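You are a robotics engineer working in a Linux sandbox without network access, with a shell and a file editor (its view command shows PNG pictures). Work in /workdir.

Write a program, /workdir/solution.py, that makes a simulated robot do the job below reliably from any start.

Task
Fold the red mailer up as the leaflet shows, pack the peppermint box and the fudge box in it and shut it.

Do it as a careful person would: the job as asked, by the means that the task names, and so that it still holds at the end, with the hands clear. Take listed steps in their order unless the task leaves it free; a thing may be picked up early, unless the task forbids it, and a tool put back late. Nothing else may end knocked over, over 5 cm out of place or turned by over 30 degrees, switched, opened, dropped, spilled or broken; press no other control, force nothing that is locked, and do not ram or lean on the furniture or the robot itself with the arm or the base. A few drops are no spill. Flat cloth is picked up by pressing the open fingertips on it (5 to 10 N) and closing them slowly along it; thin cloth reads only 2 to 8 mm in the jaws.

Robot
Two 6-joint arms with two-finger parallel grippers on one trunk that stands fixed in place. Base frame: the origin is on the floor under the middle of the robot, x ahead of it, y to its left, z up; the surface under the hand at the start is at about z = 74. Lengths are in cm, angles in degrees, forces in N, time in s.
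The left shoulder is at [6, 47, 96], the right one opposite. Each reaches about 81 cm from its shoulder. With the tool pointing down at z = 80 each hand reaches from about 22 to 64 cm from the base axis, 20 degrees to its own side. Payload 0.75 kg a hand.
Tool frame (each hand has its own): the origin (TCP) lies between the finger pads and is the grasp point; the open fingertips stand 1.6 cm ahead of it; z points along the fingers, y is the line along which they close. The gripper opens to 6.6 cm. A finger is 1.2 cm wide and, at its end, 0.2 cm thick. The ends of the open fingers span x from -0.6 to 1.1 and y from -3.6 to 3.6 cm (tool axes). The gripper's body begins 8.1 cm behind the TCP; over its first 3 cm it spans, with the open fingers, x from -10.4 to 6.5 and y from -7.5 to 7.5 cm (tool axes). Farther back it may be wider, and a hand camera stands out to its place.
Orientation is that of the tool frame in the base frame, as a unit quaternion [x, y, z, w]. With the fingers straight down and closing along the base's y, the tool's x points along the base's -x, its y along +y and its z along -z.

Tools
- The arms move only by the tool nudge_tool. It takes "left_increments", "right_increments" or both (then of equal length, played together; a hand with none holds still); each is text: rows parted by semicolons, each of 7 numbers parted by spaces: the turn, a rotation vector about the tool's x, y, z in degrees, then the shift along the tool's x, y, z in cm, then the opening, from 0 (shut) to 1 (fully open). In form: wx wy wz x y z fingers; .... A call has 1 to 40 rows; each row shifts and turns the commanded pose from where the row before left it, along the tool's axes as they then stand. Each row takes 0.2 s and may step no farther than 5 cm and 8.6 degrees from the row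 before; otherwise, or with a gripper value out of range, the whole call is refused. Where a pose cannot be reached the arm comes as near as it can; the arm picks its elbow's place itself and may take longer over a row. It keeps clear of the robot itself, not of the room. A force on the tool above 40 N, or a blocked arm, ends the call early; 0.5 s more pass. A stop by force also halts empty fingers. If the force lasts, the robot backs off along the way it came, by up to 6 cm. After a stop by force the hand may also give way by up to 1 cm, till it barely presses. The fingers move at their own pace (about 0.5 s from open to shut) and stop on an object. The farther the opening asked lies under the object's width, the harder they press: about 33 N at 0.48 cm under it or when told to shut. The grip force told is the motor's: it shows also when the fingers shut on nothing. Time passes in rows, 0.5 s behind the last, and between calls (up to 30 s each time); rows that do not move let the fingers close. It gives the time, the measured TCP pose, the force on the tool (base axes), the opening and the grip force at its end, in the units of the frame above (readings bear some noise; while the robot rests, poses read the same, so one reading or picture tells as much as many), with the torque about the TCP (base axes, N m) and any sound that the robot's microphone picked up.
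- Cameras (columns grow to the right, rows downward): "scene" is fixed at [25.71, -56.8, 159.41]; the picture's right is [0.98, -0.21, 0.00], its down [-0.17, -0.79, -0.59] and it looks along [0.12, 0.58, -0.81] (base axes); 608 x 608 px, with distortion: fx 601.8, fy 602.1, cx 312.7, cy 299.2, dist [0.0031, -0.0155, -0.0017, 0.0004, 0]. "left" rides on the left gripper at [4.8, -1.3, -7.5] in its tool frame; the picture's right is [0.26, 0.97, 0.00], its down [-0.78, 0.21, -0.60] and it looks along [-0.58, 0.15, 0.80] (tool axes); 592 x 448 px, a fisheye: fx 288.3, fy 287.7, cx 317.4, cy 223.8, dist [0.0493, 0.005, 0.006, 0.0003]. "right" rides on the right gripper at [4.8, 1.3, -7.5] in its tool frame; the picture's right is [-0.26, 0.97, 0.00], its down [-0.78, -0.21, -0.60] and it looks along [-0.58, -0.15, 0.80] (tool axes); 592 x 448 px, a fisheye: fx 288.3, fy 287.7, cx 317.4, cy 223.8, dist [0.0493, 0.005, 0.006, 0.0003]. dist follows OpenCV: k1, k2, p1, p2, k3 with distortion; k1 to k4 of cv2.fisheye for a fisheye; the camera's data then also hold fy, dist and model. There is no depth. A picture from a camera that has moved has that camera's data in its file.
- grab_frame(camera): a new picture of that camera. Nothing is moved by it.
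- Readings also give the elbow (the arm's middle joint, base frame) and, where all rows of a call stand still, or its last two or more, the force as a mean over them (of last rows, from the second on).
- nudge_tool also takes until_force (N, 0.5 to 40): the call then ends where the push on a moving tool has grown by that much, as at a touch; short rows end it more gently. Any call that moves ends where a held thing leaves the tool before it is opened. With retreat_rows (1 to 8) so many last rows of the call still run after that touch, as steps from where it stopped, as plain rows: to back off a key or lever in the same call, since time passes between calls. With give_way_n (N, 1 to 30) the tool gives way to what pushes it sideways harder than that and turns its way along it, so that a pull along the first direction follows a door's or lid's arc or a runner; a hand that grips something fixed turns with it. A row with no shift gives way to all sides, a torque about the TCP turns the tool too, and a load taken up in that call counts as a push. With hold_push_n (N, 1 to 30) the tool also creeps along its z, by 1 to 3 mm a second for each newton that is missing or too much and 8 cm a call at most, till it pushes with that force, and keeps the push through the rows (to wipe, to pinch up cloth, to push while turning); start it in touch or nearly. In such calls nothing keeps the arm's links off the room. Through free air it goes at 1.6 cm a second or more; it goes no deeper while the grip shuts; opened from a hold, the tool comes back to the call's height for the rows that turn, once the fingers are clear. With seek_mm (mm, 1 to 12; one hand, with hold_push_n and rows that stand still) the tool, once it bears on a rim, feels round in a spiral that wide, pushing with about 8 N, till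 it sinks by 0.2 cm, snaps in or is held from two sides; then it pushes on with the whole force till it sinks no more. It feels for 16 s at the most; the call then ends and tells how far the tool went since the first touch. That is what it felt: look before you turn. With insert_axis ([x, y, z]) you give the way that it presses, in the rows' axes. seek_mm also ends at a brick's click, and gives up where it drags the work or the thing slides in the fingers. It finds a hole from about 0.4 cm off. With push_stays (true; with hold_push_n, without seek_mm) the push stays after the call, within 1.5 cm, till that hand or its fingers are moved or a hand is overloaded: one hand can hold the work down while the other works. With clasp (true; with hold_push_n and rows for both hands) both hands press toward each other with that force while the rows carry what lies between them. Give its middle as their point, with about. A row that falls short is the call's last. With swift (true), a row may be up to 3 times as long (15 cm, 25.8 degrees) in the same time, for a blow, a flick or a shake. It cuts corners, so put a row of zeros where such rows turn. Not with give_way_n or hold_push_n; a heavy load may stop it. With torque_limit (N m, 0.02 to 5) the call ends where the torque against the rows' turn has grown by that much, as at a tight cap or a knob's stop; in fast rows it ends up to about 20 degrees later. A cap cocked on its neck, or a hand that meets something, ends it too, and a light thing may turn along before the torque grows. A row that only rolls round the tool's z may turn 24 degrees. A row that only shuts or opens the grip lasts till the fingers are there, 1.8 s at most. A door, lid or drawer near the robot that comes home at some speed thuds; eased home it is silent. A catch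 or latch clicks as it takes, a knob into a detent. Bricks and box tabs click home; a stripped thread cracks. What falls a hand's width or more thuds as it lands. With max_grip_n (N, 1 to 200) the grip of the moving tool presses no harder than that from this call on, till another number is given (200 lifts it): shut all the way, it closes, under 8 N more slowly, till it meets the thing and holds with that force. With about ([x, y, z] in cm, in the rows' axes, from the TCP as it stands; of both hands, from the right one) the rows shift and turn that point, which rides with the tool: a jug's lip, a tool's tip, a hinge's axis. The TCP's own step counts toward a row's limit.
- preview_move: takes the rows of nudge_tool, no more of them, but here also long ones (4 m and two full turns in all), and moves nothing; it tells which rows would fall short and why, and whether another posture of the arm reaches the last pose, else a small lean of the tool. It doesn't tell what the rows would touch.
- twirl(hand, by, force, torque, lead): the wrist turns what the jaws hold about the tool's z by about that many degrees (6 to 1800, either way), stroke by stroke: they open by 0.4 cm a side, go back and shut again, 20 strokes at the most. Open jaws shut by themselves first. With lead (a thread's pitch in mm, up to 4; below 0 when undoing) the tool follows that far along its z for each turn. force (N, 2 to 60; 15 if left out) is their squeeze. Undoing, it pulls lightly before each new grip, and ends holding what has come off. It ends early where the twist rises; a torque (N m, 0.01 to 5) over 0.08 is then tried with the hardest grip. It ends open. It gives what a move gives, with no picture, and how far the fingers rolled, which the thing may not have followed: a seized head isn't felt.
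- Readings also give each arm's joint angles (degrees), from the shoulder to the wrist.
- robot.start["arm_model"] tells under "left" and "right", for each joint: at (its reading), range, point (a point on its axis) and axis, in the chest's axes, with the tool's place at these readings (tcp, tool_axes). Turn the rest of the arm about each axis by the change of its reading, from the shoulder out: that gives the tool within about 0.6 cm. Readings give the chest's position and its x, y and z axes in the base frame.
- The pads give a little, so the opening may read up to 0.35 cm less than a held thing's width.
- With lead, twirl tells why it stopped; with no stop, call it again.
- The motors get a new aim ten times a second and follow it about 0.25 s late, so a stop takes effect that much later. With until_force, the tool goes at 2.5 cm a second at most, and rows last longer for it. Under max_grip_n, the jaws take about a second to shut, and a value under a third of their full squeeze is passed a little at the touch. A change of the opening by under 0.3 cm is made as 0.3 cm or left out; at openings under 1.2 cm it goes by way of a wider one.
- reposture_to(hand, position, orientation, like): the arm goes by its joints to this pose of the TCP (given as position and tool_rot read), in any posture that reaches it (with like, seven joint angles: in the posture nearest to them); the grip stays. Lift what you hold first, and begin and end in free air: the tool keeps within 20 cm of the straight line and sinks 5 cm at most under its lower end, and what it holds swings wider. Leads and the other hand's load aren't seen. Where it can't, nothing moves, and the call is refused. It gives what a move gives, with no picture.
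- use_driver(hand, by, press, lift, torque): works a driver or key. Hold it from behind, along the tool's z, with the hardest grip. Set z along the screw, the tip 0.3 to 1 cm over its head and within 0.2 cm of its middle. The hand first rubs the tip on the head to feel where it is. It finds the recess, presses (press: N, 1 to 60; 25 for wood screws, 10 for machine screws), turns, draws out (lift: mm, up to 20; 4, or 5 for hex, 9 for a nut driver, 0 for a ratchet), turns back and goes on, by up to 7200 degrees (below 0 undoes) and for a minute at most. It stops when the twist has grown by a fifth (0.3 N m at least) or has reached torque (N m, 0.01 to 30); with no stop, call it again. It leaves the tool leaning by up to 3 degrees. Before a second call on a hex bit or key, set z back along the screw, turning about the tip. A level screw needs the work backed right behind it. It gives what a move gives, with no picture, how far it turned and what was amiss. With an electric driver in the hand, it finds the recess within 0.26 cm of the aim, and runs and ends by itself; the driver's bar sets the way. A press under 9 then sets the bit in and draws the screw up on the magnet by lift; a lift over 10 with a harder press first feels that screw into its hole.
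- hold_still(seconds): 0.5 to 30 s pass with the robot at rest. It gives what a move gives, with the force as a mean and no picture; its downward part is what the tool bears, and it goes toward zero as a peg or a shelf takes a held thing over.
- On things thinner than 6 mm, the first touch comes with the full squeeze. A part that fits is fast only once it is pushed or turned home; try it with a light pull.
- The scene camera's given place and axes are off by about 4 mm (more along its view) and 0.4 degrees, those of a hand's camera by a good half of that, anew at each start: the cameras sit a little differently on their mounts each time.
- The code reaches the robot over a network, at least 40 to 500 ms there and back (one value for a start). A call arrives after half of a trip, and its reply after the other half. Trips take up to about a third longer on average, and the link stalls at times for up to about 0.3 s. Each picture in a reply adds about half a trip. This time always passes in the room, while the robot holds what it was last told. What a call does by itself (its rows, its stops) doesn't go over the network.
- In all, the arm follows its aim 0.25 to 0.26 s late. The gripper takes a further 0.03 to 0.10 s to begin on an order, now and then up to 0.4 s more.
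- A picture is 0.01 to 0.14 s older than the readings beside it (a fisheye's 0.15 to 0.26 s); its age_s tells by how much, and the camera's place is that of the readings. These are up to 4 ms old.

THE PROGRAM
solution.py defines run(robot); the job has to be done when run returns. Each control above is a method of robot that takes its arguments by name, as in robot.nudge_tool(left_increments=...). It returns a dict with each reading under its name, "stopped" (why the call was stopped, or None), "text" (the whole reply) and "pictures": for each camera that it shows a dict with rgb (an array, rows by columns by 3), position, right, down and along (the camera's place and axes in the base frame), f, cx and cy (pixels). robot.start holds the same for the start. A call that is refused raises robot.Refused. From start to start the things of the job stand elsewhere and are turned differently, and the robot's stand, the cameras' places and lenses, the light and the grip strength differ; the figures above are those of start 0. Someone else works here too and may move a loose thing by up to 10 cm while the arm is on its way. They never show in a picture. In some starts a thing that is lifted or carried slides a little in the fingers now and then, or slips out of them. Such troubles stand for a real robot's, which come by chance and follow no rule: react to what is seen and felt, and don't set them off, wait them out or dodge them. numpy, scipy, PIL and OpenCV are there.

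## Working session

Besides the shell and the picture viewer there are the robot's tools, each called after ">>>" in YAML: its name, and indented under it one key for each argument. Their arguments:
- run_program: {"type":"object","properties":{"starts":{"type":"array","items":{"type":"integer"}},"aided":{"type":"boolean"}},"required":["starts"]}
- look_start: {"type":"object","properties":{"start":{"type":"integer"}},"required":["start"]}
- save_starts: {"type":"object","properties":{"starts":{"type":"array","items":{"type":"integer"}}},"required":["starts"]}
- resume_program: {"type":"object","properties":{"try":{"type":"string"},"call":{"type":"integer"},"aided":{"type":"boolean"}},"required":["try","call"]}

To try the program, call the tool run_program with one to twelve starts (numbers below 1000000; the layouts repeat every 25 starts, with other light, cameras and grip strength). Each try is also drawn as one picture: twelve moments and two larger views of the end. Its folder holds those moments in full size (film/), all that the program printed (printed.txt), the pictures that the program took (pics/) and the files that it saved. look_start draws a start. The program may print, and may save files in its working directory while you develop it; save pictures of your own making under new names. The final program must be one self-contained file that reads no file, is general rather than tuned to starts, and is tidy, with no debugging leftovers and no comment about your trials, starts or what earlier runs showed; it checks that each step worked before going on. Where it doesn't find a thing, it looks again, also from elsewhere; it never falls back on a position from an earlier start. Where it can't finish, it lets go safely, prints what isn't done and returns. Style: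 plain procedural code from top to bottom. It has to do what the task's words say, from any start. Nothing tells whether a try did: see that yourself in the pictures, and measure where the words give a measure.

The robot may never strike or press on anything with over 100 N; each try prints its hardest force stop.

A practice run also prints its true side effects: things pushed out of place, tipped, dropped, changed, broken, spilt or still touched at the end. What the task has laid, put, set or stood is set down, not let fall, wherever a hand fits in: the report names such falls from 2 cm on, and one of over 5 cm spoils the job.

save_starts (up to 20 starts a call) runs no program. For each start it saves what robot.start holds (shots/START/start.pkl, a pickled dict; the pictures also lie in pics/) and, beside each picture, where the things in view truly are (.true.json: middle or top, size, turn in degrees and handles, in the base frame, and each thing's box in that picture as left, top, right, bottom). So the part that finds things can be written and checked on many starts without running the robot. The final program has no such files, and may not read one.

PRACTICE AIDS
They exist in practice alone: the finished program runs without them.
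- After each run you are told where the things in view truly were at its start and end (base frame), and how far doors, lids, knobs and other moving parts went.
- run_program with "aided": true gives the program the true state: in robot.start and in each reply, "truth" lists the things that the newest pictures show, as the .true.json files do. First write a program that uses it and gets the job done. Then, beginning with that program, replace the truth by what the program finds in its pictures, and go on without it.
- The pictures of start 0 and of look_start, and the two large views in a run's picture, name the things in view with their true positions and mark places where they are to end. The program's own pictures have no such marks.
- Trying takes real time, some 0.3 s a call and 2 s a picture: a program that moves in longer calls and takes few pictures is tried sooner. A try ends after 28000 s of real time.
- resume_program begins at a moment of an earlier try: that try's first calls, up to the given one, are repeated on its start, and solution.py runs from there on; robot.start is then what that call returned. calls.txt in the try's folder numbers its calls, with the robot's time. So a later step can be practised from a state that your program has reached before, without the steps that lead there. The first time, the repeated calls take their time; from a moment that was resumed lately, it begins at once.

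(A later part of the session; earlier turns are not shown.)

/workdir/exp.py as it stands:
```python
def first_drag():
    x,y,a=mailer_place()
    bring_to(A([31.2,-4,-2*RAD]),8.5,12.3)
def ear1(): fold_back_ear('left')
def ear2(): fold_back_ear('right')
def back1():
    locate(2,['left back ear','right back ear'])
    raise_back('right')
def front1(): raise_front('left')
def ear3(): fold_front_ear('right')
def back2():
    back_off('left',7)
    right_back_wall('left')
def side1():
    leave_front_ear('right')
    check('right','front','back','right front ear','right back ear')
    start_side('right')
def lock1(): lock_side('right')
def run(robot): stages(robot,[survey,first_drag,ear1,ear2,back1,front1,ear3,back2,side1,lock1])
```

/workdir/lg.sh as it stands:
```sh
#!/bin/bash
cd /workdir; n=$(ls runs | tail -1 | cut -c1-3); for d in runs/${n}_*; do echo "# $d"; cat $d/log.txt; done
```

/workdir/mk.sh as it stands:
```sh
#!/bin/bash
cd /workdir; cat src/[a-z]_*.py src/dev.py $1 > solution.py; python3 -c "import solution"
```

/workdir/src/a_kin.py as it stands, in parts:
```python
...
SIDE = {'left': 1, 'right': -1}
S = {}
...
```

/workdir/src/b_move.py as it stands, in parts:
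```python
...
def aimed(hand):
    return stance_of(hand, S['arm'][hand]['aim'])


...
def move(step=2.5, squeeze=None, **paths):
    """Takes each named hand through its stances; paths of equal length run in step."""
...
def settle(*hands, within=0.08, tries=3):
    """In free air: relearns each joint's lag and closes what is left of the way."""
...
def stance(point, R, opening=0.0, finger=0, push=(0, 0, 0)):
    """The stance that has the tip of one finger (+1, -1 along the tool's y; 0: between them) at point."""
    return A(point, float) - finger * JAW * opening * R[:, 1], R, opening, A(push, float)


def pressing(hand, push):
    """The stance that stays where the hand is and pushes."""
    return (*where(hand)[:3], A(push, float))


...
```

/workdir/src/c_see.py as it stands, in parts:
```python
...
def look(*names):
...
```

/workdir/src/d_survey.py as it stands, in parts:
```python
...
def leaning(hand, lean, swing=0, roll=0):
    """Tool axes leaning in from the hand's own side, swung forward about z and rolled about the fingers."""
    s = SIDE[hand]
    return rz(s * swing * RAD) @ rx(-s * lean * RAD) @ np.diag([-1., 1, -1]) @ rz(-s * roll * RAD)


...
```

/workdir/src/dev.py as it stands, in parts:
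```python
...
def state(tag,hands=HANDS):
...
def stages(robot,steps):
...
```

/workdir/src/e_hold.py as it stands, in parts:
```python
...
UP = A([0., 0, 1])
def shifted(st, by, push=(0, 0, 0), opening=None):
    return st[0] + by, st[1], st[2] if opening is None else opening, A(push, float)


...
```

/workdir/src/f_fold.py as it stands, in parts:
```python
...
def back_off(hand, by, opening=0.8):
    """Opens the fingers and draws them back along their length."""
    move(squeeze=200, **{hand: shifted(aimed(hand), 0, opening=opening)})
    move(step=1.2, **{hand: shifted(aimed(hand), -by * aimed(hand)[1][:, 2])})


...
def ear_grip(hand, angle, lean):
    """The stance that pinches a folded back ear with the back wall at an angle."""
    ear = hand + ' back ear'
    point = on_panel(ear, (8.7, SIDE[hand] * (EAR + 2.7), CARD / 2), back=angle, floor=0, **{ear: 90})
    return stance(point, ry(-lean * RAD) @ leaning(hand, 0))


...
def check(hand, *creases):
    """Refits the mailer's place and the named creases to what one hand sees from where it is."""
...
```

```bash
cd /workdir && ./lg.sh | cut -c1-200
```

```text
# runs/045_start7
from 044_start7/ck_312.4.pkl 0.04
pinched M(1.8,-0.3,4.3,y0,t44) B=42 F=13 L=2 rbe=90 |l -4.3,1.3,11.1 e0.5,-0.1,0.2 f9 w0.26 |r 8.9,-9.6,2.6 e0.1,-0.1,-0.2 f13 w0.18 
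front up M(0.5,-0.4,0.5,y-1,t3) B=42 F=122 lbe=102 rbe=90 |l -3.2,1.3,3.7 e0.2,-0.1,0.2 f17 w0.18 |r 4.1,-36.2,11.5 e-0.2,-0.3,-0.2 f12 
pressed M(0.7,-0.4,0.5,y0,t4) B=22 F=141 lbe=102 lfe=-8 rbe=90 rfe=-8 |l -2.2,1.2,3.0 e0.2,-0.2,0.7 f17 w0.21 |r 4.1,-36.2,11.6 e-0.2,-0.3,-0.2 f9 
pressed M(0.6,-0.5,0.5,y0,t3) B=17 F=143 lbe=102 lfe=-13 rbe=90 rfe=-13 |l -2.2,1.2,2.8 e0.3,-0.2,0.4 f8 w0.21 |r 4.2,-36.2,11.9 e-0.1,-0.3,0.1 f4 
upright M(0.1,-0.2,0.2,y0,t0) B=26 F=88 lbe=102 lfe=-1 rbe=90 rfe=-1 |l -5.7,1.4,3.8 e0.1,-0.0,-0.1 f20 w0.18 |r -2.0,-32.5,11.9 e-0.1,-0.4,0.2 f3 
aside M(-0.2,-0.5,0.3,y0,t1) B=27 F=88 lbe=102 lfe=-1 rbe=90 rfe=-1 |l -5.9,1.0,3.9 e-0.1,-0.1,-0.0 f7 w0.18 |r -2.0,-32.5,12.0 e-0.1,-0.4,0.2 f3 
== front1 done, call 167, t=388 M(-0.1,-0.5,0.3,y0,t1) B=27 F=88 lbe=102 lfe=-1 rbe=90 rfe=-1 |l -5.9,1.0,4.0 e-0.1,-0.1,0.1 f8 w0.18 |r -2.0,-32.5,12.0 e-0.1,-0.4,0.2 f2 
fit 0.78 place [36.68  1.98  8.42] F=91 B=29 lbe=106 rbe=106
   M(-0.7,-0.6,0.4,y2,t2) B=27 F=86 lbe=102 lfe=-1 rbe=90 rfe=-1 
swept M(-0.6,-0.6,0.6,y3,t3) B=28 F=85 lbe=102 lfe=-1 rbe=90 rfe=138 |l -6.4,0.6,4.5 e0.1,-0.4,0.5 f6 w0.18 |r -5.0,-6.7,3.0 e0.1,-0.2,0.0 f13 
pinched M(-0.5,-0.6,0.6,y3,t4) B=28 F=84 lbe=102 lfe=-1 rbe=90 rfe=172 |l -6.3,0.6,4.6 e0.2,-0.4,0.6 f5 w0.18 |r -5.7,-6.5,2.9 e-0.2,-0.0,-0.1 f6 w0.78 
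== ear3 done, call 180, t=410 M(-0.5,-0.6,0.6,y3,t4) B=28 F=84 lbe=102 lfe=-1 rbe=90 rfe=172 |l -6.3,0.6,4.6 e0.2,-0.4,0.7 f6 w0.18 |r -5.7,-6.6,2.9 e-0.2,-0.1,-0.1 f6 w0.78 
fit 0.86 place [36.14  1.54 11.28] F=91 B=22 lbe=106 rfe=172 rbe=106
   M(0.1,-0.3,0.7,y-0,t5) B=28 F=84 lbe=102 rbe=90 rfe=172 
ear pinched M(0.1,-0.3,0.7,y-0,t6) B=28 F=84 lbe=90 rbe=90 rfe=172 |l 7.4,9.6,3.7 e-0.0,0.1,-0.1 f12 w0.18 |r -5.3,-5.9,3.1 e-0.2,-0.0,0.1 f5 w0.75 
back upright M(0.1,-0.4,1.0,y1,t3) B=92 F=88 lbe=90 lfe=-1 lo=1 rbe=90 rfe=172 |l 3.0,9.7,3.4 e0.1,0.2,0.3 f7 w0.18 |r -5.3,-6.0,3.2 e-0.2,-0.1,0.2 f5 w0.75 
== back2 done, call 194, t=437 M(0.0,-0.3,1.0,y1,t3) B=92 F=88 lbe=90 lfe=-1 lo=1 rbe=90 rfe=172 |l 2.9,9.7,3.4 e0.0,0.2,0.2 f7 w0.21 |r -5.3,-6.0,3.2 e-0.2,-0.1,0.2 f5 w0.75 
let go M(-0.0,-0.0,0.1,y-0,t0) B=91 F=82 lbe=90 lfe=-1 rfe=104 |l 2.9,9.9,3.1 e-0.0,0.4,-0.0 f5 w0.18 |r -4.7,-15.3,12.8 e-0.2,-0.1,-0.2 f12 
fit 0.92 place [35.92  1.69 11.7 ] F=85 B=91 lbe=90 rfe=100 rbe=106
   M(0.1,-0.2,0.1,y-1,t0) B=91 F=82 lbe=90 lfe=-1 rfe=104 
under M(0.0,-0.2,1.0,y-1,t4) B=90 F=82 lbe=90 lfe=-1 lo=2 lt=1 |l 3.1,9.8,3.3 e-0.0,0.3,-0.0 f11 w0.18 |r -2.1,-20.6,2.0 e-0.1,0.0,-0.0 f12 
set down M(0.2,-0.5,0.5,y-2,t2) B=90 lbe=91 lfe=-1 lo=1 lt=1 rbe=90 rfe=104 ri=4 ro=9 rt=5 |l 3.4,9.2,3.4 e0.2,-0.0,0.2 f15 w0.18 |r -2.1,-19.8,3.6 e-0.1,-0.0,-0.1 f13 
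pushed M(0.2,-0.6,0.5,y-2,t2) B=90 lbe=92 lfe=-1 lo=2 lt=1 rfe=104 ri=8 ro=30 rt=8 |l 3.3,9.1,3.4 e0.2,-0.1,0.2 f12 w0.18 |r -2.2,-17.4,8.5 e-0.2,-0.3,-0.3 f10 
pushed M(0.1,-0.6,0.5,y-2,t2) B=90 lbe=92 lfe=-1 lo=1 lt=1 rbe=90 rfe=104 ri=6 ro=78 rt=6 |l 3.4,9.1,3.4 e0.2,-0.2,0.2 f10 w0.18 |r -2.3,-10.0,12.0 e-0.0,-0.3,-0.2 f8 
pushed M(0.1,-0.5,0.3,y-2,t1) B=89 lbe=92 lfe=-1 lt=1 rfe=104 ri=12 ro=91 rt=17 |l 3.3,9.2,3.4 e0.2,-0.1,0.2 f13 w0.18 |r -2.2,-6.4,11.3 e0.0,-0.4,-0.3 f17 
let go M(-0.0,-0.5,0.2,y-3,t1) B=89 F=82 lbe=93 lfe=-1 lt=1 ri=1 rt=6 |l 3.4,9.1,3.4 e0.2,-0.2,0.2 f5 w0.18 |r -2.1,-21.2,15.6 e-0.1,-0.2,-0.2 f9 
== side1 done, call 225, t=490 M(-0.1,-0.5,0.2,y-3,t1) B=89 F=82 lbe=93 lfe=-1 lt=1 ri=1 rt=6 |l 3.4,9.1,3.3 e0.2,-0.2,0.2 f5 w0.18 |r -2.1,-21.2,15.7 e-0.1,-0.1,-0.2 f7 
rolled M(-0.2,-0.4,0.2,y-3,t0) B=90 F=82 lbe=93 lfe=-1 lt=1 ri=14 ro=48 rt=35 |l 3.3,9.1,3.3 e0.2,-0.1,0.1 f3 w0.18 |r -0.2,-18.0,10.6 e0.1,-0.2,0.3 f11 
rolled M(-0.3,-0.4,0.2,y-4,t0) B=90 lbe=94 lfe=-1 lt=1 rbe=100 rfe=104 ri=7 ro=74 rt=24 |l 3.3,9.1,3.3 e0.2,-0.2,0.1 f3 w0.18 |r -0.3,-15.0,11.2 e0.0,-0.2,-0.0 f14 
rolled M(-0.3,-0.4,0.2,y-4,t0) B=90 lbe=94 lfe=-1 lt=1 rbe=100 rfe=104 ri=6 ro=88 rt=22 |l 3.3,9.1,3.3 e0.2,-0.2,0.1 f3 w0.18 |r -0.3,-12.0,11.0 e0.0,-0.3,-0.1 f14 
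rolled M(-0.3,-0.4,0.2,y-4,t0) B=90 lbe=94 lfe=-1 lt=1 rbe=100 rfe=104 ri=13 ro=91 rt=41 |l 3.3,9.1,3.3 e0.2,-0.2,0.1 f4 w0.18 |r -0.2,-10.2,9.8 e0.1,-0.5,-0.1 f16 
rolled M(-0.3,-0.4,0.2,y-4,t0) B=90 lbe=94 lfe=-1 lt=1 rbe=100 rfe=104 ri=12 ro=91 rt=67 |l 3.3,9.1,3.3 e0.2,-0.2,0.1 f5 w0.18 |r -0.1,-8.9,8.2 e0.2,-0.4,0.0 f14 
rolled M(-0.3,-0.4,0.2,y-4,t0) B=90 lbe=94 lfe=-1 lt=1 rbe=101 rfe=103 ri=21 ro=91 rt=78 |l 3.3,9.1,3.2 e0.2,-0.2,0.1 f4 w0.18 |r -0.0,-8.6,6.5 e0.3,-0.2,0.2 f15 
rolled M(-0.3,-0.4,0.2,y-4,t0) B=90 lbe=94 lfe=-1 lt=1 rbe=100 rfe=90 ri=52 ro=87 rt=74 |l 3.3,9.1,3.2 e0.2,-0.2,0.1 f3 w0.18 |r -0.0,-9.0,4.7 e0.3,-0.1,0.2 f8 
rolled M(-0.3,-0.4,0.2,y-4,t0) B=90 lbe=94 lfe=-1 lt=1 rbe=94 rfe=89 ri=66 ro=88 rt=79 |l 3.3,9.0,3.2 e0.2,-0.2,0.1 f3 w0.18 |r -0.1,-9.9,3.3 e0.2,0.0,0.1 f8 
half M(-0.4,-0.4,0.2,y-4,t0) B=90 lbe=94 lfe=-1 lt=1 rbe=92 rfe=89 ri=81 ro=89 rt=78 |l 3.3,9.0,3.2 e0.1,-0.3,0.1 f3 w0.18 |r -0.3,-9.3,2.6 e-0.0,0.2,0.0 f12 
pinched M(-0.2,-0.4,0.2,y-3,t0) B=90 lbe=94 lfe=-1 lt=1 rbe=90 rfe=90 ri=111 ro=90 rt=69 |l 3.3,9.2,3.2 e0.2,-0.1,0.1 f4 w0.18 |r 0.0,-9.8,2.6 e0.3,-0.3,0.0 f8 w0.86 
pinched M(-0.2,-0.4,0.1,y-3,t0) B=90 lbe=94 lfe=-1 lt=1 rbe=90 rfe=90 ri=111 ro=90 rt=69 |l 3.3,9.2,3.2 e0.2,-0.1,0.1 f4 w0.18 |r 0.1,-9.8,2.6 e0.4,-0.3,0.0 f8 w0.83 
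opened M(-0.2,-0.4,0.2,y-4,t0) B=90 lbe=94 lfe=-1 lt=1 rbe=90 rfe=89 ri=92 ro=88 rt=63 |l 3.3,9.2,3.2 e0.2,-0.1,0.1 f3 w0.18 |r -0.1,-9.8,2.6 e0.2,-0.3,-0.0 f6 
== lock1 done, call 263, t=537 M(-0.2,-0.4,0.2,y-4,t0) B=90 lbe=94 lfe=-1 lt=1 rbe=90 rfe=89 ri=92 ro=88 rt=63 |l 3.3,9.1,3.2 e0.2,-0.1,0.1 f3 w0.18 |r -0.0,-9.8,2.6 e0.3,-0.3,-0.0 f5 
```

```bash
cd /workdir; python3 -c "
import cv2,glob,numpy as np
fs=sorted(glob.glob('runs/045_start7/pics/*scene.png'))
ims=[cv2.resize(cv2.imread(f)[200:520,130:450],(640,640),interpolation=cv2.INTER_CUBIC) for f in (fs[-5],fs[-2])]
cv2.imwrite('t.png',np.hstack(ims))"
```

```text
(no output)
```

View /workdir/t.png

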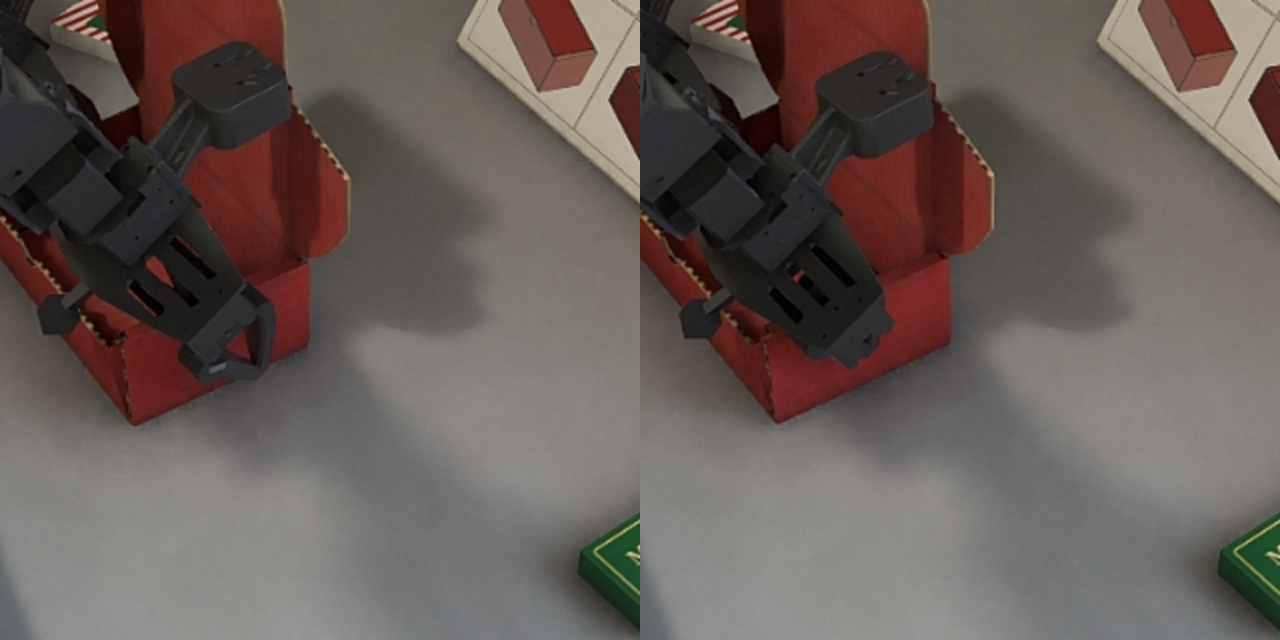

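```bash
cd /workdir && python3 - <<'E'
s=open('exp.py').read()
a=s.index('def run')
s=s[:a]+'''def test():
    hand='right'
    pinch=shifted(aimed(hand),0,opening=0)
    move(step=.5,**{hand:shifted(pinch,0.8*UP,opening=.8)})
    move(squeeze=6,**{hand:shifted(pinch,0.8*UP,opening=0)})
    look('scene'); state('closed')
    for dz in (0.4,0.0,-0.4):
        move(step=.1,**{hand:shifted(pinch,dz*UP,push=-8*UP)})
        look('scene'); state('down %s'%dz)
    move(squeeze=20,**{hand:aimed(hand)})
    look('scene'); state('20')
    move(squeeze=200,**{hand:aimed(hand)})
    look('scene'); state('200')
    move(**{hand:pressing(hand,0*UP)})
    move(**{hand:shifted(aimed(hand),0,opening=.4)})
    look('scene'); state('open')
def run(robot): stages(robot,[survey,first_drag,ear1,ear2,back1,front1,ear3,back2,side1,lock1,test])
'''
open('exp.py','w').write(s)
E
./mk.sh exp.py
```

```text
(no output)
```

>>> resume_program:
  try: "045_start7"
  call: 263
  aided: true

```text
start 7: the program ran to its end; ended at 565 s after 24 calls; force stops 0; side effects: post box front is still touched; post box left back ear is still touched; post box right inner is still touched; picture: runs/046_start7/film.png
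truly, at the start (base frame, cm): red mailer middle [35.3, -4.2, 74.1], turned -81.0 degrees; peppermint box middle [45.3, 26.8, 74.8], turned -57.0 degrees; red mailer inside top [35.7, -4.2, 74.3], turned -81.0 degrees; fudge box middle [53.4, -30.3, 74.9], turned 10.0 degrees; red mailer right wall top middle [38.0, -20.5, 74.1], turned to 0.0 degrees (shut 90.0, open 0.0); red mailer right inner wall middle [38.6, -23.9, 74.1], turned to 0.0 degrees (shut 90.0, open 0.0); red mailer right outer wall middle [37.4, -17.1, 74.1], turned to -0.0 degrees (shut 90.0, open 0.0); red mailer right front ear middle [28.7, -17.5, 74.1], turned to -0.0 degrees (shut 90.0, open 0.0); red mailer right back ear middle [45.8, -14.7, 74.1], turned to 0.0 degrees (shut 90.0, open 0.0); red mailer left front ear middle [24.8, 6.2, 74.1], turned to -0.0 degrees (shut 90.0, open 0.0); red mailer left wall top middle [32.6, 12.0, 74.1], turned to 0.0 degrees (shut 90.0, open 0.0); red mailer left outer wall middle [33.2, 8.6, 74.1], turned to -0.0 degrees (shut 90.0, open 0.0); red mailer left inner wall middle [32.0, 15.4, 74.1], turned to 0.0 degrees (shut 90.0, open 0.0); red mailer front wall middle [26.6, -5.7, 74.1], turned to 0.0 degrees (shut 90.0, open 0.0); red mailer left back ear middle [41.9, 9.0, 74.1], turned to 0.0 degrees (shut 90.0, open 0.0); red mailer back wall middle [44.0, -2.8, 74.1], turned to -0.0 degrees (shut 90.0, open 0.0)
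truly, at the end (base frame, cm): red mailer middle [35.7, 1.3, 74.2], turned -82.0 degrees; peppermint box middle [45.3, 26.8, 74.8], turned -57.0 degrees; red mailer inside top [36.1, 1.3, 74.3], turned -82.0 degrees; fudge box middle [53.4, -30.3, 74.9], turned 10.0 degrees; red mailer right outer wall middle [37.2, -8.5, 77.3], turned to 89.3 degrees (shut 90.0, open 0.0); red mailer right inner wall middle [37.0, -7.3, 77.7], turned to 103.1 degrees (shut 90.0, open 0.0); red mailer left back ear middle [37.5, 11.0, 77.2], turned to 93.7 degrees (shut 90.0, open 0.0); red mailer right front ear middle [33.6, -8.7, 77.5], turned to 89.4 degrees (shut 90.0, open 0.0); red mailer right wall top middle [37.1, -8.2, 80.6], turned to 67.0 degrees (shut 90.0, open 0.0); red mailer right back ear middle [40.3, -7.7, 77.2], turned to 89.5 degrees (shut 90.0, open 0.0); red mailer left outer wall middle [33.9, 14.1, 74.2], turned to 0.6 degrees (shut 90.0, open 0.0); red mailer left wall top middle [33.3, 17.6, 74.2], turned to 1.1 degrees (shut 90.0, open 0.0); red mailer left lid wing middle [39.9, 13.0, 86.0], turned to 0.3 degrees (shut 90.0, open 0.0); red mailer left front ear middle [28.0, 12.3, 77.1], turned to -1.1 degrees (shut 90.0, open 0.0); red mailer back wall middle [41.4, 2.1, 77.3], turned to 89.2 degrees (shut 90.0, open 0.0); red mailer right lid wing middle [43.1, -8.8, 86.0], turned to 0.1 degrees (shut 90.0, open 0.0)
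truly, parts that move: red mailer right wall top turns from 90 (shut) to 0 (open) degrees: 0 at the start, 0 to 78.9 on the way, 67 at the end; red mailer right inner wall turns from 90 (shut) to 0 (open) degrees: 0 at the start, 0 to 111.9 on the way, 103.1 at the end; red mailer right outer wall turns from 90 (shut) to 0 (open) degrees: -0 at the start, -0 to 90.7 on the way, 89.3 at the end; red mailer right front ear turns from 90 (shut) to 0 (open) degrees: -0 at the start, -13.2 to 172 on the way, 89.4 at the end; red mailer right back ear turns from 90 (shut) to 0 (open) degrees: 0 at the start, 0 to 101.3 on the way, 89.5 at the end; red mailer left front ear turns from 90 (shut) to 0 (open) degrees: -0 at the start, -13.2 to 0.2 on the way, -1.1 at the end; red mailer left wall top turns from 90 (shut) to 0 (open) degrees: 0 at the start, 0 to 1.5 on the way, 1.1 at the end; red mailer left outer wall turns from 90 (shut) to 0 (open) degrees: -0 at the start, -0 to 2.5 on the way, 0.6 at the end
```

```bash
cd /workdir && ./lg.sh | cut -c1-200
```

```text
# runs/046_start7
from 045_start7/ck_537.4.pkl 0.03
closed M(-0.1,-0.3,0.2,y-3,t0) B=89 lbe=94 lfe=-1 lt=1 rbe=90 rfe=90 ri=112 ro=90 rt=68 |l 3.4,9.2,3.2 e0.3,-0.1,0.1 f4 w0.18 |r 0.0,-9.7,3.4 e0.3,-0.2,-0.0 f7 w0.94 
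down 0.4 M(-0.2,-0.4,0.1,y-3,t0) B=89 lbe=94 lfe=-1 lt=1 rbe=90 rfe=90 ri=111 ro=90 rt=69 |l 3.4,9.2,3.2 e0.3,-0.1,0.1 f4 w0.18 |r -0.2,-9.8,2.7 e0.1,-0.3,-0.3 f10 w0.94 
down 0.0 M(-0.2,-0.4,0.1,y-4,t0) B=89 lbe=94 lfe=-1 lt=1 rbe=90 rfe=90 ri=110 ro=90 rt=70 |l 3.4,9.2,3.2 e0.3,-0.1,0.1 f4 w0.18 |r -0.3,-9.8,2.3 e0.0,-0.3,-0.3 f9 w0.96 
down -0.4 M(-0.2,-0.4,0.1,y-4,t0) B=89 lbe=94 lfe=-1 lt=1 rbe=90 rfe=90 ri=110 ro=90 rt=70 |l 3.4,9.1,3.2 e0.3,-0.1,0.1 f3 w0.18 |r -0.4,-9.8,1.9 e-0.1,-0.3,-0.3 f11 w0.94 
20 M(-0.2,-0.4,0.1,y-4,t0) B=89 lbe=94 lfe=-1 lt=1 rbe=90 rfe=90 ri=110 ro=90 rt=70 |l 3.4,9.1,3.2 e0.3,-0.1,0.1 f4 w0.18 |r -0.4,-9.8,1.8 e-0.1,-0.3,-0.4 f11 w0.86 
200 M(-0.2,-0.4,0.1,y-4,t0) B=89 lbe=94 lfe=-1 lt=1 rbe=90 rfe=90 ri=110 ro=90 rt=70 |l 3.4,9.1,3.2 e0.3,-0.1,0.1 f4 w0.18 |r -0.4,-9.8,1.8 e-0.1,-0.3,-0.4 f11 w0.86 
open M(-0.3,-0.3,0.2,y-4,t0) B=89 lbe=94 lfe=-1 lt=1 rbe=90 rfe=89 ri=103 ro=89 rt=67 |l 3.4,9.1,3.2 e0.2,-0.1,0.1 f4 w0.18 |r -0.5,-9.8,1.8 e-0.1,0.0,-0.0 f3 
== test done, call 287, t=565 M(-0.3,-0.3,0.2,y-4,t0) B=89 lbe=94 lfe=-1 lt=1 rbe=90 rfe=89 ri=103 ro=89 rt=67 |l 3.4,9.1,3.2 e0.2,-0.2,0.1 f3 w0.18 |r -0.5,-9.8,1.8 e-0.1,0.0,-0.0 f3 
```

```bash
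cd /workdir; python3 - <<'E'
s=open('exp.py').read()
a=s.index('def test')
s=s[:a]+'''def test():
    hand,helper='right','left'
    pinch=shifted(aimed(hand),0,opening=0)
    move(step=.5,**{hand:shifted(pinch,0.8*UP,opening=.8)})
    move(squeeze=10,**{hand:shifted(pinch,0.8*UP,opening=0)})
    look('scene'); state('closed')
    back_off(helper,7)
    R=leaning(helper,25,0,90); s=SIDE[helper]
    move(**{helper:stance((-8.5,s*8,14),R,1,-s)})
    check(helper,'front','back')
    move(**{helper:stance((-8,s*4,4.5),R,.75,-s)})
    move(step=.4,**{helper:stance((-6.3,s*4,4.5),R,.75,-s)})
    look('scene','left'); state('near')
    move(step=.15,**{helper:stance((-5.6,s*4,4.5),R,.75,-s,push=(6,0,0))})
    look('scene','left'); state('pushed')
    pinch=aimed(hand)
    for dz in (-0.4,-0.8):
        move(step=.1,**{hand:shifted(pinch,dz*UP,push=-8*UP)})
        look('scene','left'); state('down %s'%dz)
    move(**{hand:pressing(hand,0*UP)})
    move(**{hand:shifted(aimed(hand),0,opening=.25)})
    look('scene','left'); state('open')
    move(**{hand:shifted(aimed(hand),0,opening=0)})
    look('scene','left'); state('closed')
def run(robot): stages(robot,[survey,first_drag,ear1,ear2,back1,front1,ear3,back2,side1,lock1,test])
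'''
open('exp.py','w').write(s)
E
./mk.sh exp.py
```

```text
(no output)
```

>>> resume_program:
  try: "045_start7"
  call: 263
  aided: true

```text
start 7: the program ran to its end; ended at 580 s after 36 calls; force stops 0; side effects: post box right side is still touched; post box right inner is still touched; post box front is still touched; picture: runs/047_start7/film.png
truly, at the start (base frame, cm): red mailer middle [35.3, -4.2, 74.1], turned -81.0 degrees; peppermint box middle [45.3, 26.8, 74.8], turned -57.0 degrees; red mailer inside top [35.7, -4.2, 74.3], turned -81.0 degrees; fudge box middle [53.4, -30.3, 74.9], turned 10.0 degrees; red mailer right wall top middle [38.0, -20.5, 74.1], turned to 0.0 degrees (shut 90.0, open 0.0); red mailer right inner wall middle [38.6, -23.9, 74.1], turned to 0.0 degrees (shut 90.0, open 0.0); red mailer right outer wall middle [37.4, -17.1, 74.1], turned to -0.0 degrees (shut 90.0, open 0.0); red mailer right front ear middle [28.7, -17.5, 74.1], turned to -0.0 degrees (shut 90.0, open 0.0); red mailer right back ear middle [45.8, -14.7, 74.1], turned to 0.0 degrees (shut 90.0, open 0.0); red mailer left front ear middle [24.8, 6.2, 74.1], turned to -0.0 degrees (shut 90.0, open 0.0); red mailer left wall top middle [32.6, 12.0, 74.1], turned to 0.0 degrees (shut 90.0, open 0.0); red mailer left outer wall middle [33.2, 8.6, 74.1], turned to -0.0 degrees (shut 90.0, open 0.0); red mailer left inner wall middle [32.0, 15.4, 74.1], turned to 0.0 degrees (shut 90.0, open 0.0); red mailer front wall middle [26.6, -5.7, 74.1], turned to 0.0 degrees (shut 90.0, open 0.0); red mailer left back ear middle [41.9, 9.0, 74.1], turned to 0.0 degrees (shut 90.0, open 0.0); red mailer back wall middle [44.0, -2.8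, 74.1], turned to -0.0 degrees (shut 90.0, open 0.0)
truly, at the end (base frame, cm): red mailer middle [37.1, 1.0, 74.2], turned -86.0 degrees; peppermint box middle [45.3, 26.8, 74.8], turned -57.0 degrees; red mailer inside top [37.5, 1.1, 74.3], turned -86.0 degrees; fudge box middle [53.4, -30.3, 74.9], turned 10.0 degrees; red mailer right inner wall middle [37.6, -8.1, 77.7], turned to 114.7 degrees (shut 90.0, open 0.0); red mailer right outer wall middle [37.7, -8.8, 77.4], turned to 90.2 degrees (shut 90.0, open 0.0); red mailer right wall top middle [37.7, -8.4, 80.6], turned to 65.1 degrees (shut 90.0, open 0.0); red mailer right front ear middle [34.6, -8.6, 77.2], turned to 89.7 degrees (shut 90.0, open 0.0); red mailer right back ear middle [41.3, -8.2, 77.5], turned to 89.7 degrees (shut 90.0, open 0.0); red mailer front wall middle [31.5, 0.7, 77.3], turned to 91.3 degrees (shut 90.0, open 0.0); red mailer left front ear middle [30.7, 12.7, 77.2], turned to -1.0 degrees (shut 90.0, open 0.0); red mailer right lid wing middle [45.2, -9.5, 85.9], turned to 0.1 degrees (shut 90.0, open 0.0); red mailer back wall middle [43.2, 1.4, 77.3], turned to 81.9 degrees (shut 90.0, open 0.0); red mailer left back ear middle [40.1, 10.6, 77.5], turned to 93.9 degrees (shut 90.0, open 0.0); red mailer left outer wall middle [36.2, 14.0, 74.2], turned to 0.2 degrees (shut 90.0, open 0.0); red mailer lid middle [44.5, 1.5, 85.8], turned to -0.7 degrees (shut 90.0, open 0.0)
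truly, parts that move: red mailer right wall top turns from 90 (shut) to 0 (open) degrees: 0 at the start, 0 to 68.5 on the way, 65.1 at the end; red mailer right inner wall turns from 90 (shut) to 0 (open) degrees: 0 at the start, 0 to 114.7 on the way, 114.7 at the end; red mailer right outer wall turns from 90 (shut) to 0 (open) degrees: -0 at the start, -0 to 90.3 on the way, 90.2 at the end; red mailer right front ear turns from 90 (shut) to 0 (open) degrees: -0 at the start, -0 to 89.9 on the way, 89.7 at the end; red mailer right back ear turns from 90 (shut) to 0 (open) degrees: 0 at the start, 0 to 89.9 on the way, 89.7 at the end; red mailer left front ear turns from 90 (shut) to 0 (open) degrees: -0 at the start, -1.1 to -0 on the way, -1 at the end; red mailer left wall top turns from 90 (shut) to 0 (open) degrees: 0 at the start, 0 to 1.2 on the way, 1.1 at the end; red mailer left outer wall turns from 90 (shut) to 0 (open) degrees: -0 at the start, -0 to 1.1 on the way, 0.2 at the end
```

```bash
cd /workdir && ./lg.sh | cut -c1-200
```

```text
# runs/047_start7
from 045_start7/ck_537.4.pkl 0.03
closed M(-0.2,-0.4,0.2,y-3,t0) B=89 F=82 lbe=94 lfe=-1 lt=1 rfe=90 ri=112 ro=90 rt=68 |l 3.4,9.2,3.2 e0.2,-0.1,0.1 f5 w0.18 |r -0.1,-9.8,3.3 e0.2,-0.3,-0.1 f7 w0.86 
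fit 0.84 place [35.48  1.59 10.53] F=85 B=84 lbe=90 rfe=100 rbe=106 ro=48 rt=5 ri=3
   M(-0.1,-0.1,0.3,y0,t1) B=82 F=82 lbe=94 lfe=-1 rbe=90 rfe=90 ri=112 ro=90 rt=68 
near M(0.2,-0.1,0.3,y-2,t1) B=82 F=91 lbe=94 lfe=-1 rbe=90 rfe=90 ri=112 ro=90 rt=67 |l -9.0,3.8,4.8 e-0.3,-0.2,0.3 f15 |r 0.6,-9.5,3.6 e0.3,-0.1,0.2 f7 w0.86 
pushed M(1.2,-0.4,0.3,y-6,t1) B=82 F=91 lbe=94 lfe=-1 lo=1 rbe=90 rfe=90 ri=113 ro=90 rt=67 |l -7.6,3.9,4.9 e0.5,-0.1,0.4 f17 |r 0.8,-9.8,3.6 e0.5,-0.3,0.2 f7 w0.94 
down -0.4 M(1.1,-0.5,0.1,y-7,t0) B=82 F=91 lbe=94 lfe=-1 rbe=90 rfe=90 ri=112 ro=90 rt=68 |l -7.4,3.9,4.8 e0.7,-0.1,0.3 f12 |r 0.7,-9.9,3.2 e0.4,-0.4,0.2 f16 w0.96 
down -0.8 M(1.1,-0.5,0.1,y-7,t0) B=82 F=91 lbe=94 lfe=-1 rbe=90 rfe=90 ri=112 ro=90 rt=68 |l -7.4,3.9,4.8 e0.7,-0.1,0.3 f11 |r 0.7,-9.9,3.2 e0.4,-0.4,0.6 f22 w0.96 
open M(1.4,-1.1,0.2,y-7,t0) B=81 F=91 lbe=94 lfe=-1 rbe=89 rfe=90 ri=106 ro=89 rt=65 |l -7.2,3.9,4.8 e0.9,-0.1,0.3 f8 |r 0.8,-10.2,3.2 e0.0,-0.3,-0.0 f4 
closed M(1.4,-0.9,0.2,y-7,t0) B=82 F=91 lbe=94 lfe=-1 rbe=90 rfe=90 ri=115 ro=90 rt=65 |l -7.1,3.9,4.8 e1.0,-0.1,0.3 f6 |r 0.8,-10.2,3.2 e0.1,-0.3,0.0 f1 w0.94 
== test done, call 299, t=580 M(1.5,-0.9,0.2,y-7,t0) B=82 F=91 lbe=94 lfe=-1 rbe=90 rfe=90 ri=115 ro=90 rt=65 |l -7.1,3.8,4.8 e1.0,-0.2,0.3 f6 |r 0.9,-10.2,3.2 e0.2,-0.3,0.0 f0 w0.94 
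```

```bash
cd /workdir; python3 - <<'E'
s=open('exp.py').read()
a=s.index('def test')
s=s[:a]+'''def test():
    hand,helper='right','left'
    pinch=shifted(aimed(hand),0,opening=0)
    move(step=.5,**{hand:shifted(pinch,0.8*UP,opening=.8)})
    move(squeeze=15,**{hand:shifted(pinch,0.8*UP,opening=0)})
    S['fold'].update({'right outer':90,'right top':70,'right inner':110,'right front ear':90,'right back ear':90,'back':83,'front':83})
    back_off(helper,7)
    R=leaning(helper,25,0,90); s=SIDE[helper]
    move(**{helper:stance((-8.5,s*8,14),R,1,-s)})
    check(helper,'front','back')
    move(**{helper:stance((-8,s*4,4.5),R,.75,-s)})
    move(step=.3,**{helper:stance((-5.9,s*4,4.5),R,.75,-s)})
    look('scene','left'); state('near')
    move(**{helper:[stance((-8,s*4,4.5),R,.75,-s),stance((-8,s*7,11),R,.75,-s)]})
    look('scene','left'); state('left off')
    S['fold']['front']=90
    first=ear_grip(helper,82,30)
    move(**{helper:shifted(first,-7*first[1][:,2],opening=1)})
    check(helper,'back','left back ear')
    first=ear_grip(helper,82,30)
    move(step=1.2,**{helper:shifted(first,0,opening=.8)})
    settle(helper,tries=1)
    move(**{helper:first})
    move(step=.3,**{helper:ear_grip(helper,91,38)})
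    look('scene','left'); state('back up')
def test2():
    hand='right'
    pinch=aimed(hand)
    for dz in (-0.4,-0.8):
        move(step=.1,**{hand:shifted(pinch,dz*UP,push=-8*UP)})
        look('scene','left'); state('down %s'%dz)
    move(squeeze=7,**{hand:aimed(hand)})
    look('scene','left'); state('7N')
    move(**{hand:pressing(hand,0*UP)})
    move(**{hand:shifted(aimed(hand),0,opening=.25)})
    look('scene','left'); state('open')
    move(**{hand:shifted(aimed(hand),0,opening=0)})
    look('scene','left'); state('closed')
def run(robot): stages(robot,[survey,first_drag,ear1,ear2,back1,front1,ear3,back2,side1,lock1,test,test2])
'''
open('exp.py','w').write(s)
E
./mk.sh exp.py
```

```text
(no output)
```

>>> resume_program:
  try: "045_start7"
  call: 263
  aided: true

```text
start 7: the program ran to its end; ended at 595 s after 49 calls; force stops 0; side effects: post box left back ear is still touched; post box right side is still touched; post box right inner is still touched; picture: runs/048_start7/film.png
truly, at the start (base frame, cm): red mailer middle [35.3, -4.2, 74.1], turned -81.0 degrees; peppermint box middle [45.3, 26.8, 74.8], turned -57.0 degrees; red mailer inside top [35.7, -4.2, 74.3], turned -81.0 degrees; fudge box middle [53.4, -30.3, 74.9], turned 10.0 degrees; red mailer right wall top middle [38.0, -20.5, 74.1], turned to 0.0 degrees (shut 90.0, open 0.0); red mailer right inner wall middle [38.6, -23.9, 74.1], turned to 0.0 degrees (shut 90.0, open 0.0); red mailer right outer wall middle [37.4, -17.1, 74.1], turned to -0.0 degrees (shut 90.0, open 0.0); red mailer right front ear middle [28.7, -17.5, 74.1], turned to -0.0 degrees (shut 90.0, open 0.0); red mailer right back ear middle [45.8, -14.7, 74.1], turned to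 0.0 degrees (shut 90.0, open 0.0); red mailer left front ear middle [24.8, 6.2, 74.1], turned to -0.0 degrees (shut 90.0, open 0.0); red mailer left wall top middle [32.6, 12.0, 74.1], turned to 0.0 degrees (shut 90.0, open 0.0); red mailer left outer wall middle [33.2, 8.6, 74.1], turned to -0.0 degrees (shut 90.0, open 0.0); red mailer left inner wall middle [32.0, 15.4, 74.1], turned to 0.0 degrees (shut 90.0, open 0.0); red mailer front wall middle [26.6, -5.7, 74.1], turned to 0.0 degrees (shut 90.0, open 0.0); red mailer left back ear middle [41.9, 9.0, 74.1], turned to 0.0 degrees (shut 90.0, open 0.0); red mailer back wall middle [44.0, -2.8, 74.1], turned to -0.0 degrees (shut 90.0, open 0.0)
truly, at the end (base frame, cm): red mailer middle [35.2, 1.7, 74.1], turned -78.0 degrees; peppermint box middle [45.3, 26.8, 74.8], turned -57.0 degrees; red mailer inside top [35.5, 1.8, 74.3], turned -78.0 degrees; fudge box middle [53.4, -30.3, 74.9], turned 10.0 degrees; red mailer right inner wall middle [37.1, -7.2, 77.6], turned to 111.3 degrees (shut 90.0, open 0.0); red mailer left back ear middle [36.2, 11.8, 77.2], turned to 88.1 degrees (shut 90.0, open 0.0); red mailer right outer wall middle [37.2, -7.9, 77.3], turned to 90.0 degrees (shut 90.0, open 0.0); red mailer right wall top middle [37.2, -7.5, 80.6], turned to 68.6 degrees (shut 90.0, open 0.0); red mailer right front ear middle [34.1, -8.2, 77.1], turned to 89.6 degrees (shut 90.0, open 0.0); red mailer right back ear middle [40.3, -6.9, 77.2], turned to 89.6 degrees (shut 90.0, open 0.0); red mailer left outer wall middle [32.4, 14.4, 74.2], turned to 0.7 degrees (shut 90.0, open 0.0); red mailer left wall top middle [31.6, 17.8, 74.2], turned to 1.1 degrees (shut 90.0, open 0.0); red mailer left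 front ear middle [27.1, 12.3, 77.2], turned to -1.0 degrees (shut 90.0, open 0.0); red mailer left lid wing middle [38.4, 13.7, 86.0], turned to 0.3 degrees (shut 90.0, open 0.0); red mailer right lid wing middle [43.1, -7.8, 86.0], turned to 0.1 degrees (shut 90.0, open 0.0); red mailer back wall middle [40.7, 2.9, 77.3], turned to 90.0 degrees (shut 90.0, open 0.0)
truly, parts that move: red mailer right wall top turns from 90 (shut) to 0 (open) degrees: 0 at the start, 0 to 69.3 on the way, 68.6 at the end; red mailer right inner wall turns from 90 (shut) to 0 (open) degrees: 0 at the start, 0 to 112.9 on the way, 111.3 at the end; red mailer right outer wall turns from 90 (shut) to 0 (open) degrees: -0 at the start, -0 to 90.3 on the way, 90 at the end; red mailer right front ear turns from 90 (shut) to 0 (open) degrees: -0 at the start, -0 to 89.9 on the way, 89.6 at the end; red mailer right back ear turns from 90 (shut) to 0 (open) degrees: 0 at the start, 0 to 89.6 on the way, 89.6 at the end; red mailer left front ear turns from 90 (shut) to 0 (open) degrees: -0 at the start, -1.1 to -0 on the way, -1 at the end; red mailer left wall top turns from 90 (shut) to 0 (open) degrees: 0 at the start, 0 to 1.2 on the way, 1.1 at the end; red mailer left outer wall turns from 90 (shut) to 0 (open) degrees: -0 at the start, -0 to 0.9 on the way, 0.7 at the end
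```

```bash
cd /workdir && ./lg.sh | cut -c1-200
```

```text
# runs/048_start7
from 045_start7/ck_537.4.pkl 0.03
desync left [-0.28 -1.23  0.5   1.55 -0.38 -1.13]
fit 0.86 place [35.46  1.62 10.4 ] F=79 B=82 lbe=90 rfe=90 rbe=90 ro=90 rt=70 ri=110
   M(-0.1,-0.1,0.3,y-0,t1) B=82 F=82 lbe=94 lfe=-1 rbe=90 rfe=90 ri=112 ro=90 rt=68 
near M(0.3,-0.2,0.3,y-1,t1) B=82 F=91 lbe=94 lfe=-1 rbe=90 rfe=90 ri=112 ro=90 rt=68 |l -9.0,3.8,4.8 e-0.7,-0.2,0.3 f15 |r 0.7,-9.6,3.6 e0.3,-0.1,0.2 f7 w0.86 
left off M(-0.1,-0.0,0.4,y-0,t1) B=82 F=91 lbe=94 lfe=-1 rbe=90 rfe=90 ri=112 ro=90 rt=68 |l -10.7,7.3,10.8 e-0.3,0.3,-0.2 f15 |r 0.6,-9.4,3.6 e0.2,0.1,0.2 f6 w0.86 
desync left [ 0.11  0.8  -0.55 -1.99  0.11 -0.5 ]
fit 0.76 place [35.4   2.04 11.02] F=90 B=82 lbe=91 rfe=90 rbe=90 ro=90 rt=70 ri=110
   M(-0.1,-0.4,0.4,y-0,t1) B=82 F=91 lbe=94 lfe=-1 rbe=90 rfe=90 ri=112 ro=90 rt=68 
back up M(-0.2,-0.4,0.5,y1,t1) B=89 lbe=89 lfe=-1 lt=1 rbe=90 rfe=90 ri=113 ro=90 rt=67 |l 2.9,9.6,3.2 e0.0,0.1,0.1 f6 w0.18 |r 0.4,-9.8,3.7 e0.2,0.2,0.3 f4 w0.86 
== test done, call 290, t=575 M(-0.3,-0.4,0.5,y1,t1) B=89 lbe=89 lfe=-1 lt=1 rbe=90 rfe=90 ri=113 ro=90 rt=67 |l 2.9,9.6,3.2 e-0.0,0.1,0.0 f4 w0.18 |r 0.4,-9.8,3.8 e0.2,0.2,0.4 f5 w0.86 
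down -0.4 M(-0.4,-0.4,0.2,y1,t0) B=90 lbe=88 lfe=-1 lt=1 rbe=90 rfe=90 ri=112 ro=90 rt=68 |l 2.7,9.6,3.1 e-0.2,0.1,-0.1 f4 w0.18 |r 0.4,-9.8,3.2 e0.1,0.1,0.2 f12 w0.86 
down -0.8 M(-0.4,-0.4,0.2,y1,t0) B=90 lbe=88 lfe=-1 lt=1 rbe=90 rfe=90 ri=111 ro=90 rt=69 |l 2.7,9.6,3.0 e-0.2,0.2,-0.1 f4 w0.18 |r 0.4,-9.8,3.2 e0.1,0.1,0.6 f19 w0.86 
7N M(-0.4,-0.4,0.2,y1,t0) B=90 lbe=88 lfe=-1 lt=1 rbe=90 rfe=90 ri=111 ro=90 rt=69 |l 2.7,9.7,3.0 e-0.2,0.2,-0.2 f3 w0.18 |r 0.4,-9.8,3.2 e0.2,0.1,0.6 f18 w0.86 
open M(-0.4,-0.3,0.1,y1,t0) B=90 F=91 lbe=88 lfe=-1 lt=1 rfe=90 ri=106 ro=90 rt=68 |l 2.7,9.7,2.9 e-0.2,0.2,-0.2 f3 w0.18 |r 0.3,-9.7,3.2 e-0.1,0.1,-0.0 f4 
closed M(-0.3,-0.3,0.1,y1,t0) B=90 lbe=88 lfe=-1 lt=1 rbe=90 rfe=90 ri=111 ro=90 rt=69 |l 2.7,9.8,2.9 e-0.2,0.3,-0.2 f5 w0.18 |r 0.4,-9.7,3.3 e-0.0,0.1,0.0 f1 w0.91 
== test2 done, call 312, t=595 M(-0.3,-0.3,0.1,y1,t0) B=90 lbe=88 lfe=-1 lt=1 rbe=90 rfe=90 ri=111 ro=90 rt=69 |l 2.7,9.8,2.9 e-0.2,0.3,-0.2 f6 w0.18 |r 0.4,-9.7,3.3 e-0.0,0.1,0.0 f1 w0.91 
```

```bash
cd /workdir && python3 -c "
import cv2,glob,numpy as np
fs=sorted(glob.glob('runs/048_start7/pics/*left.png')); print(fs)
ims=[cv2.resize(cv2.imread(f),None,fx=1.5,fy=1.5,interpolation=cv2.INTER_CUBIC) for f in (fs[1],fs[-2])]
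cv2.imwrite('t.png',np.hstack(ims))"
```

```text
['runs/048_start7/pics/316_left.png', 'runs/048_start7/pics/321_left.png', 'runs/048_start7/pics/325_left.png', 'runs/048_start7/pics/328_left.png', 'runs/048_start7/pics/335_left.png', 'runs/048_start7/pics/340_left.png', 'runs/048_start7/pics/344_left.png', 'runs/048_start7/pics/348_left.png', 'runs/048_start7/pics/353_left.png', 'runs/048_start7/pics/357_left.png']
```

View /workdir/t.png

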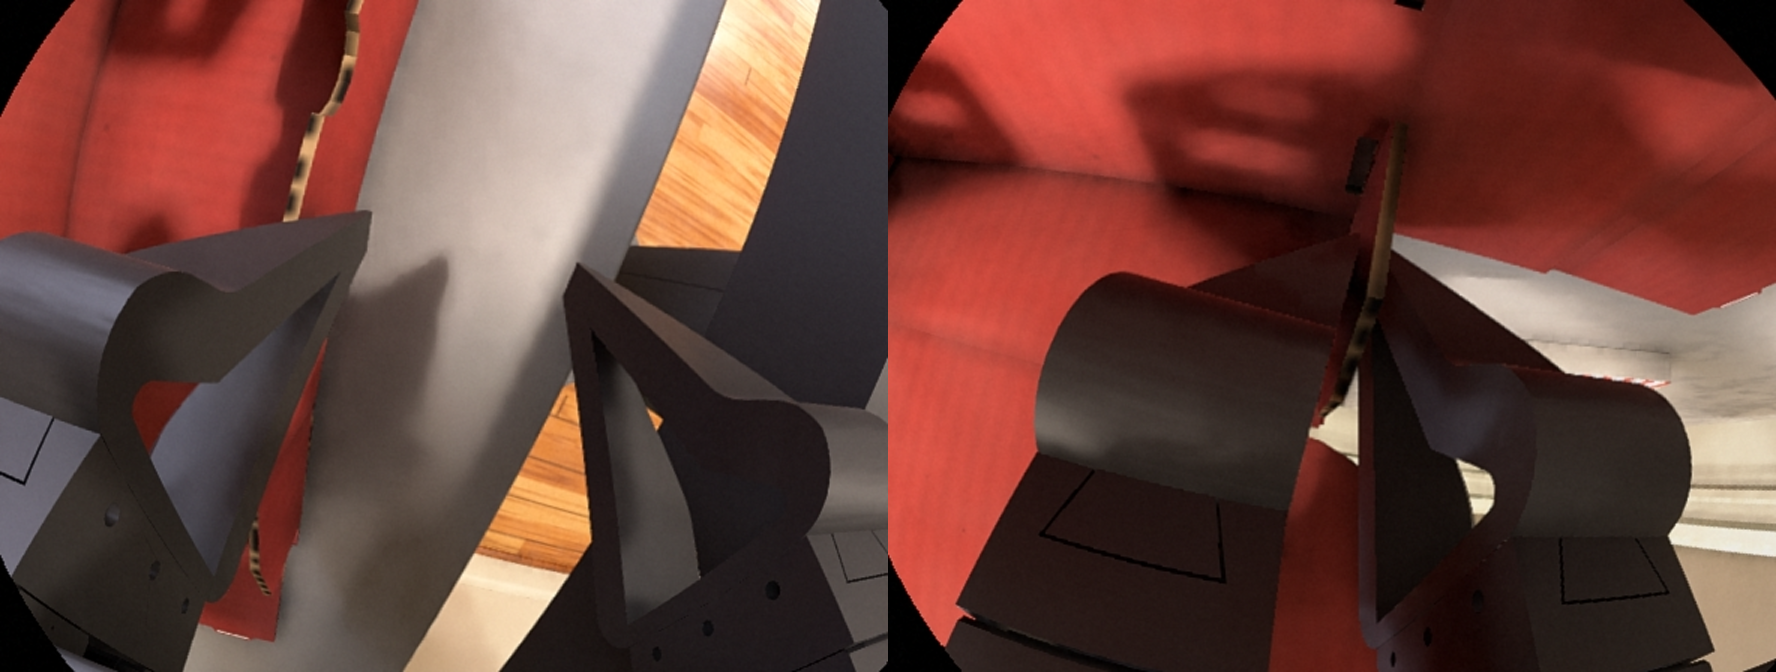

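```bash
cd /workdir && python3 - <<'E'
s=open('exp.py').read()
a=s.index('def run')
s=s[:a]+'''def test3():
    hand='right'
    pinch=aimed(hand)
    for grip,push in ((5,8),(9,14)):
        move(**{hand:shifted(pinch,0,opening=.25)})
        move(step=.5,**{hand:shifted(pinch,0.8*UP,opening=.25)})
        move(squeeze=grip,**{hand:shifted(pinch,0.8*UP,opening=0)})
        look('scene'); state('closed',[hand])
        for dz in (0.3,-0.3):
            move(step=.1,**{hand:shifted(pinch,dz*UP,push=-push*UP)})
            look('scene'); state('down %s'%dz,[hand])
        move(**{hand:pressing(hand,0*UP)})
def run(robot): stages(robot,[survey,first_drag,ear1,ear2,back1,front1,ear3,back2,side1,lock1,test,test2,test3])
'''
open('exp.py','w').write(s)
E
./mk.sh exp.py
```

```text
(no output)
```

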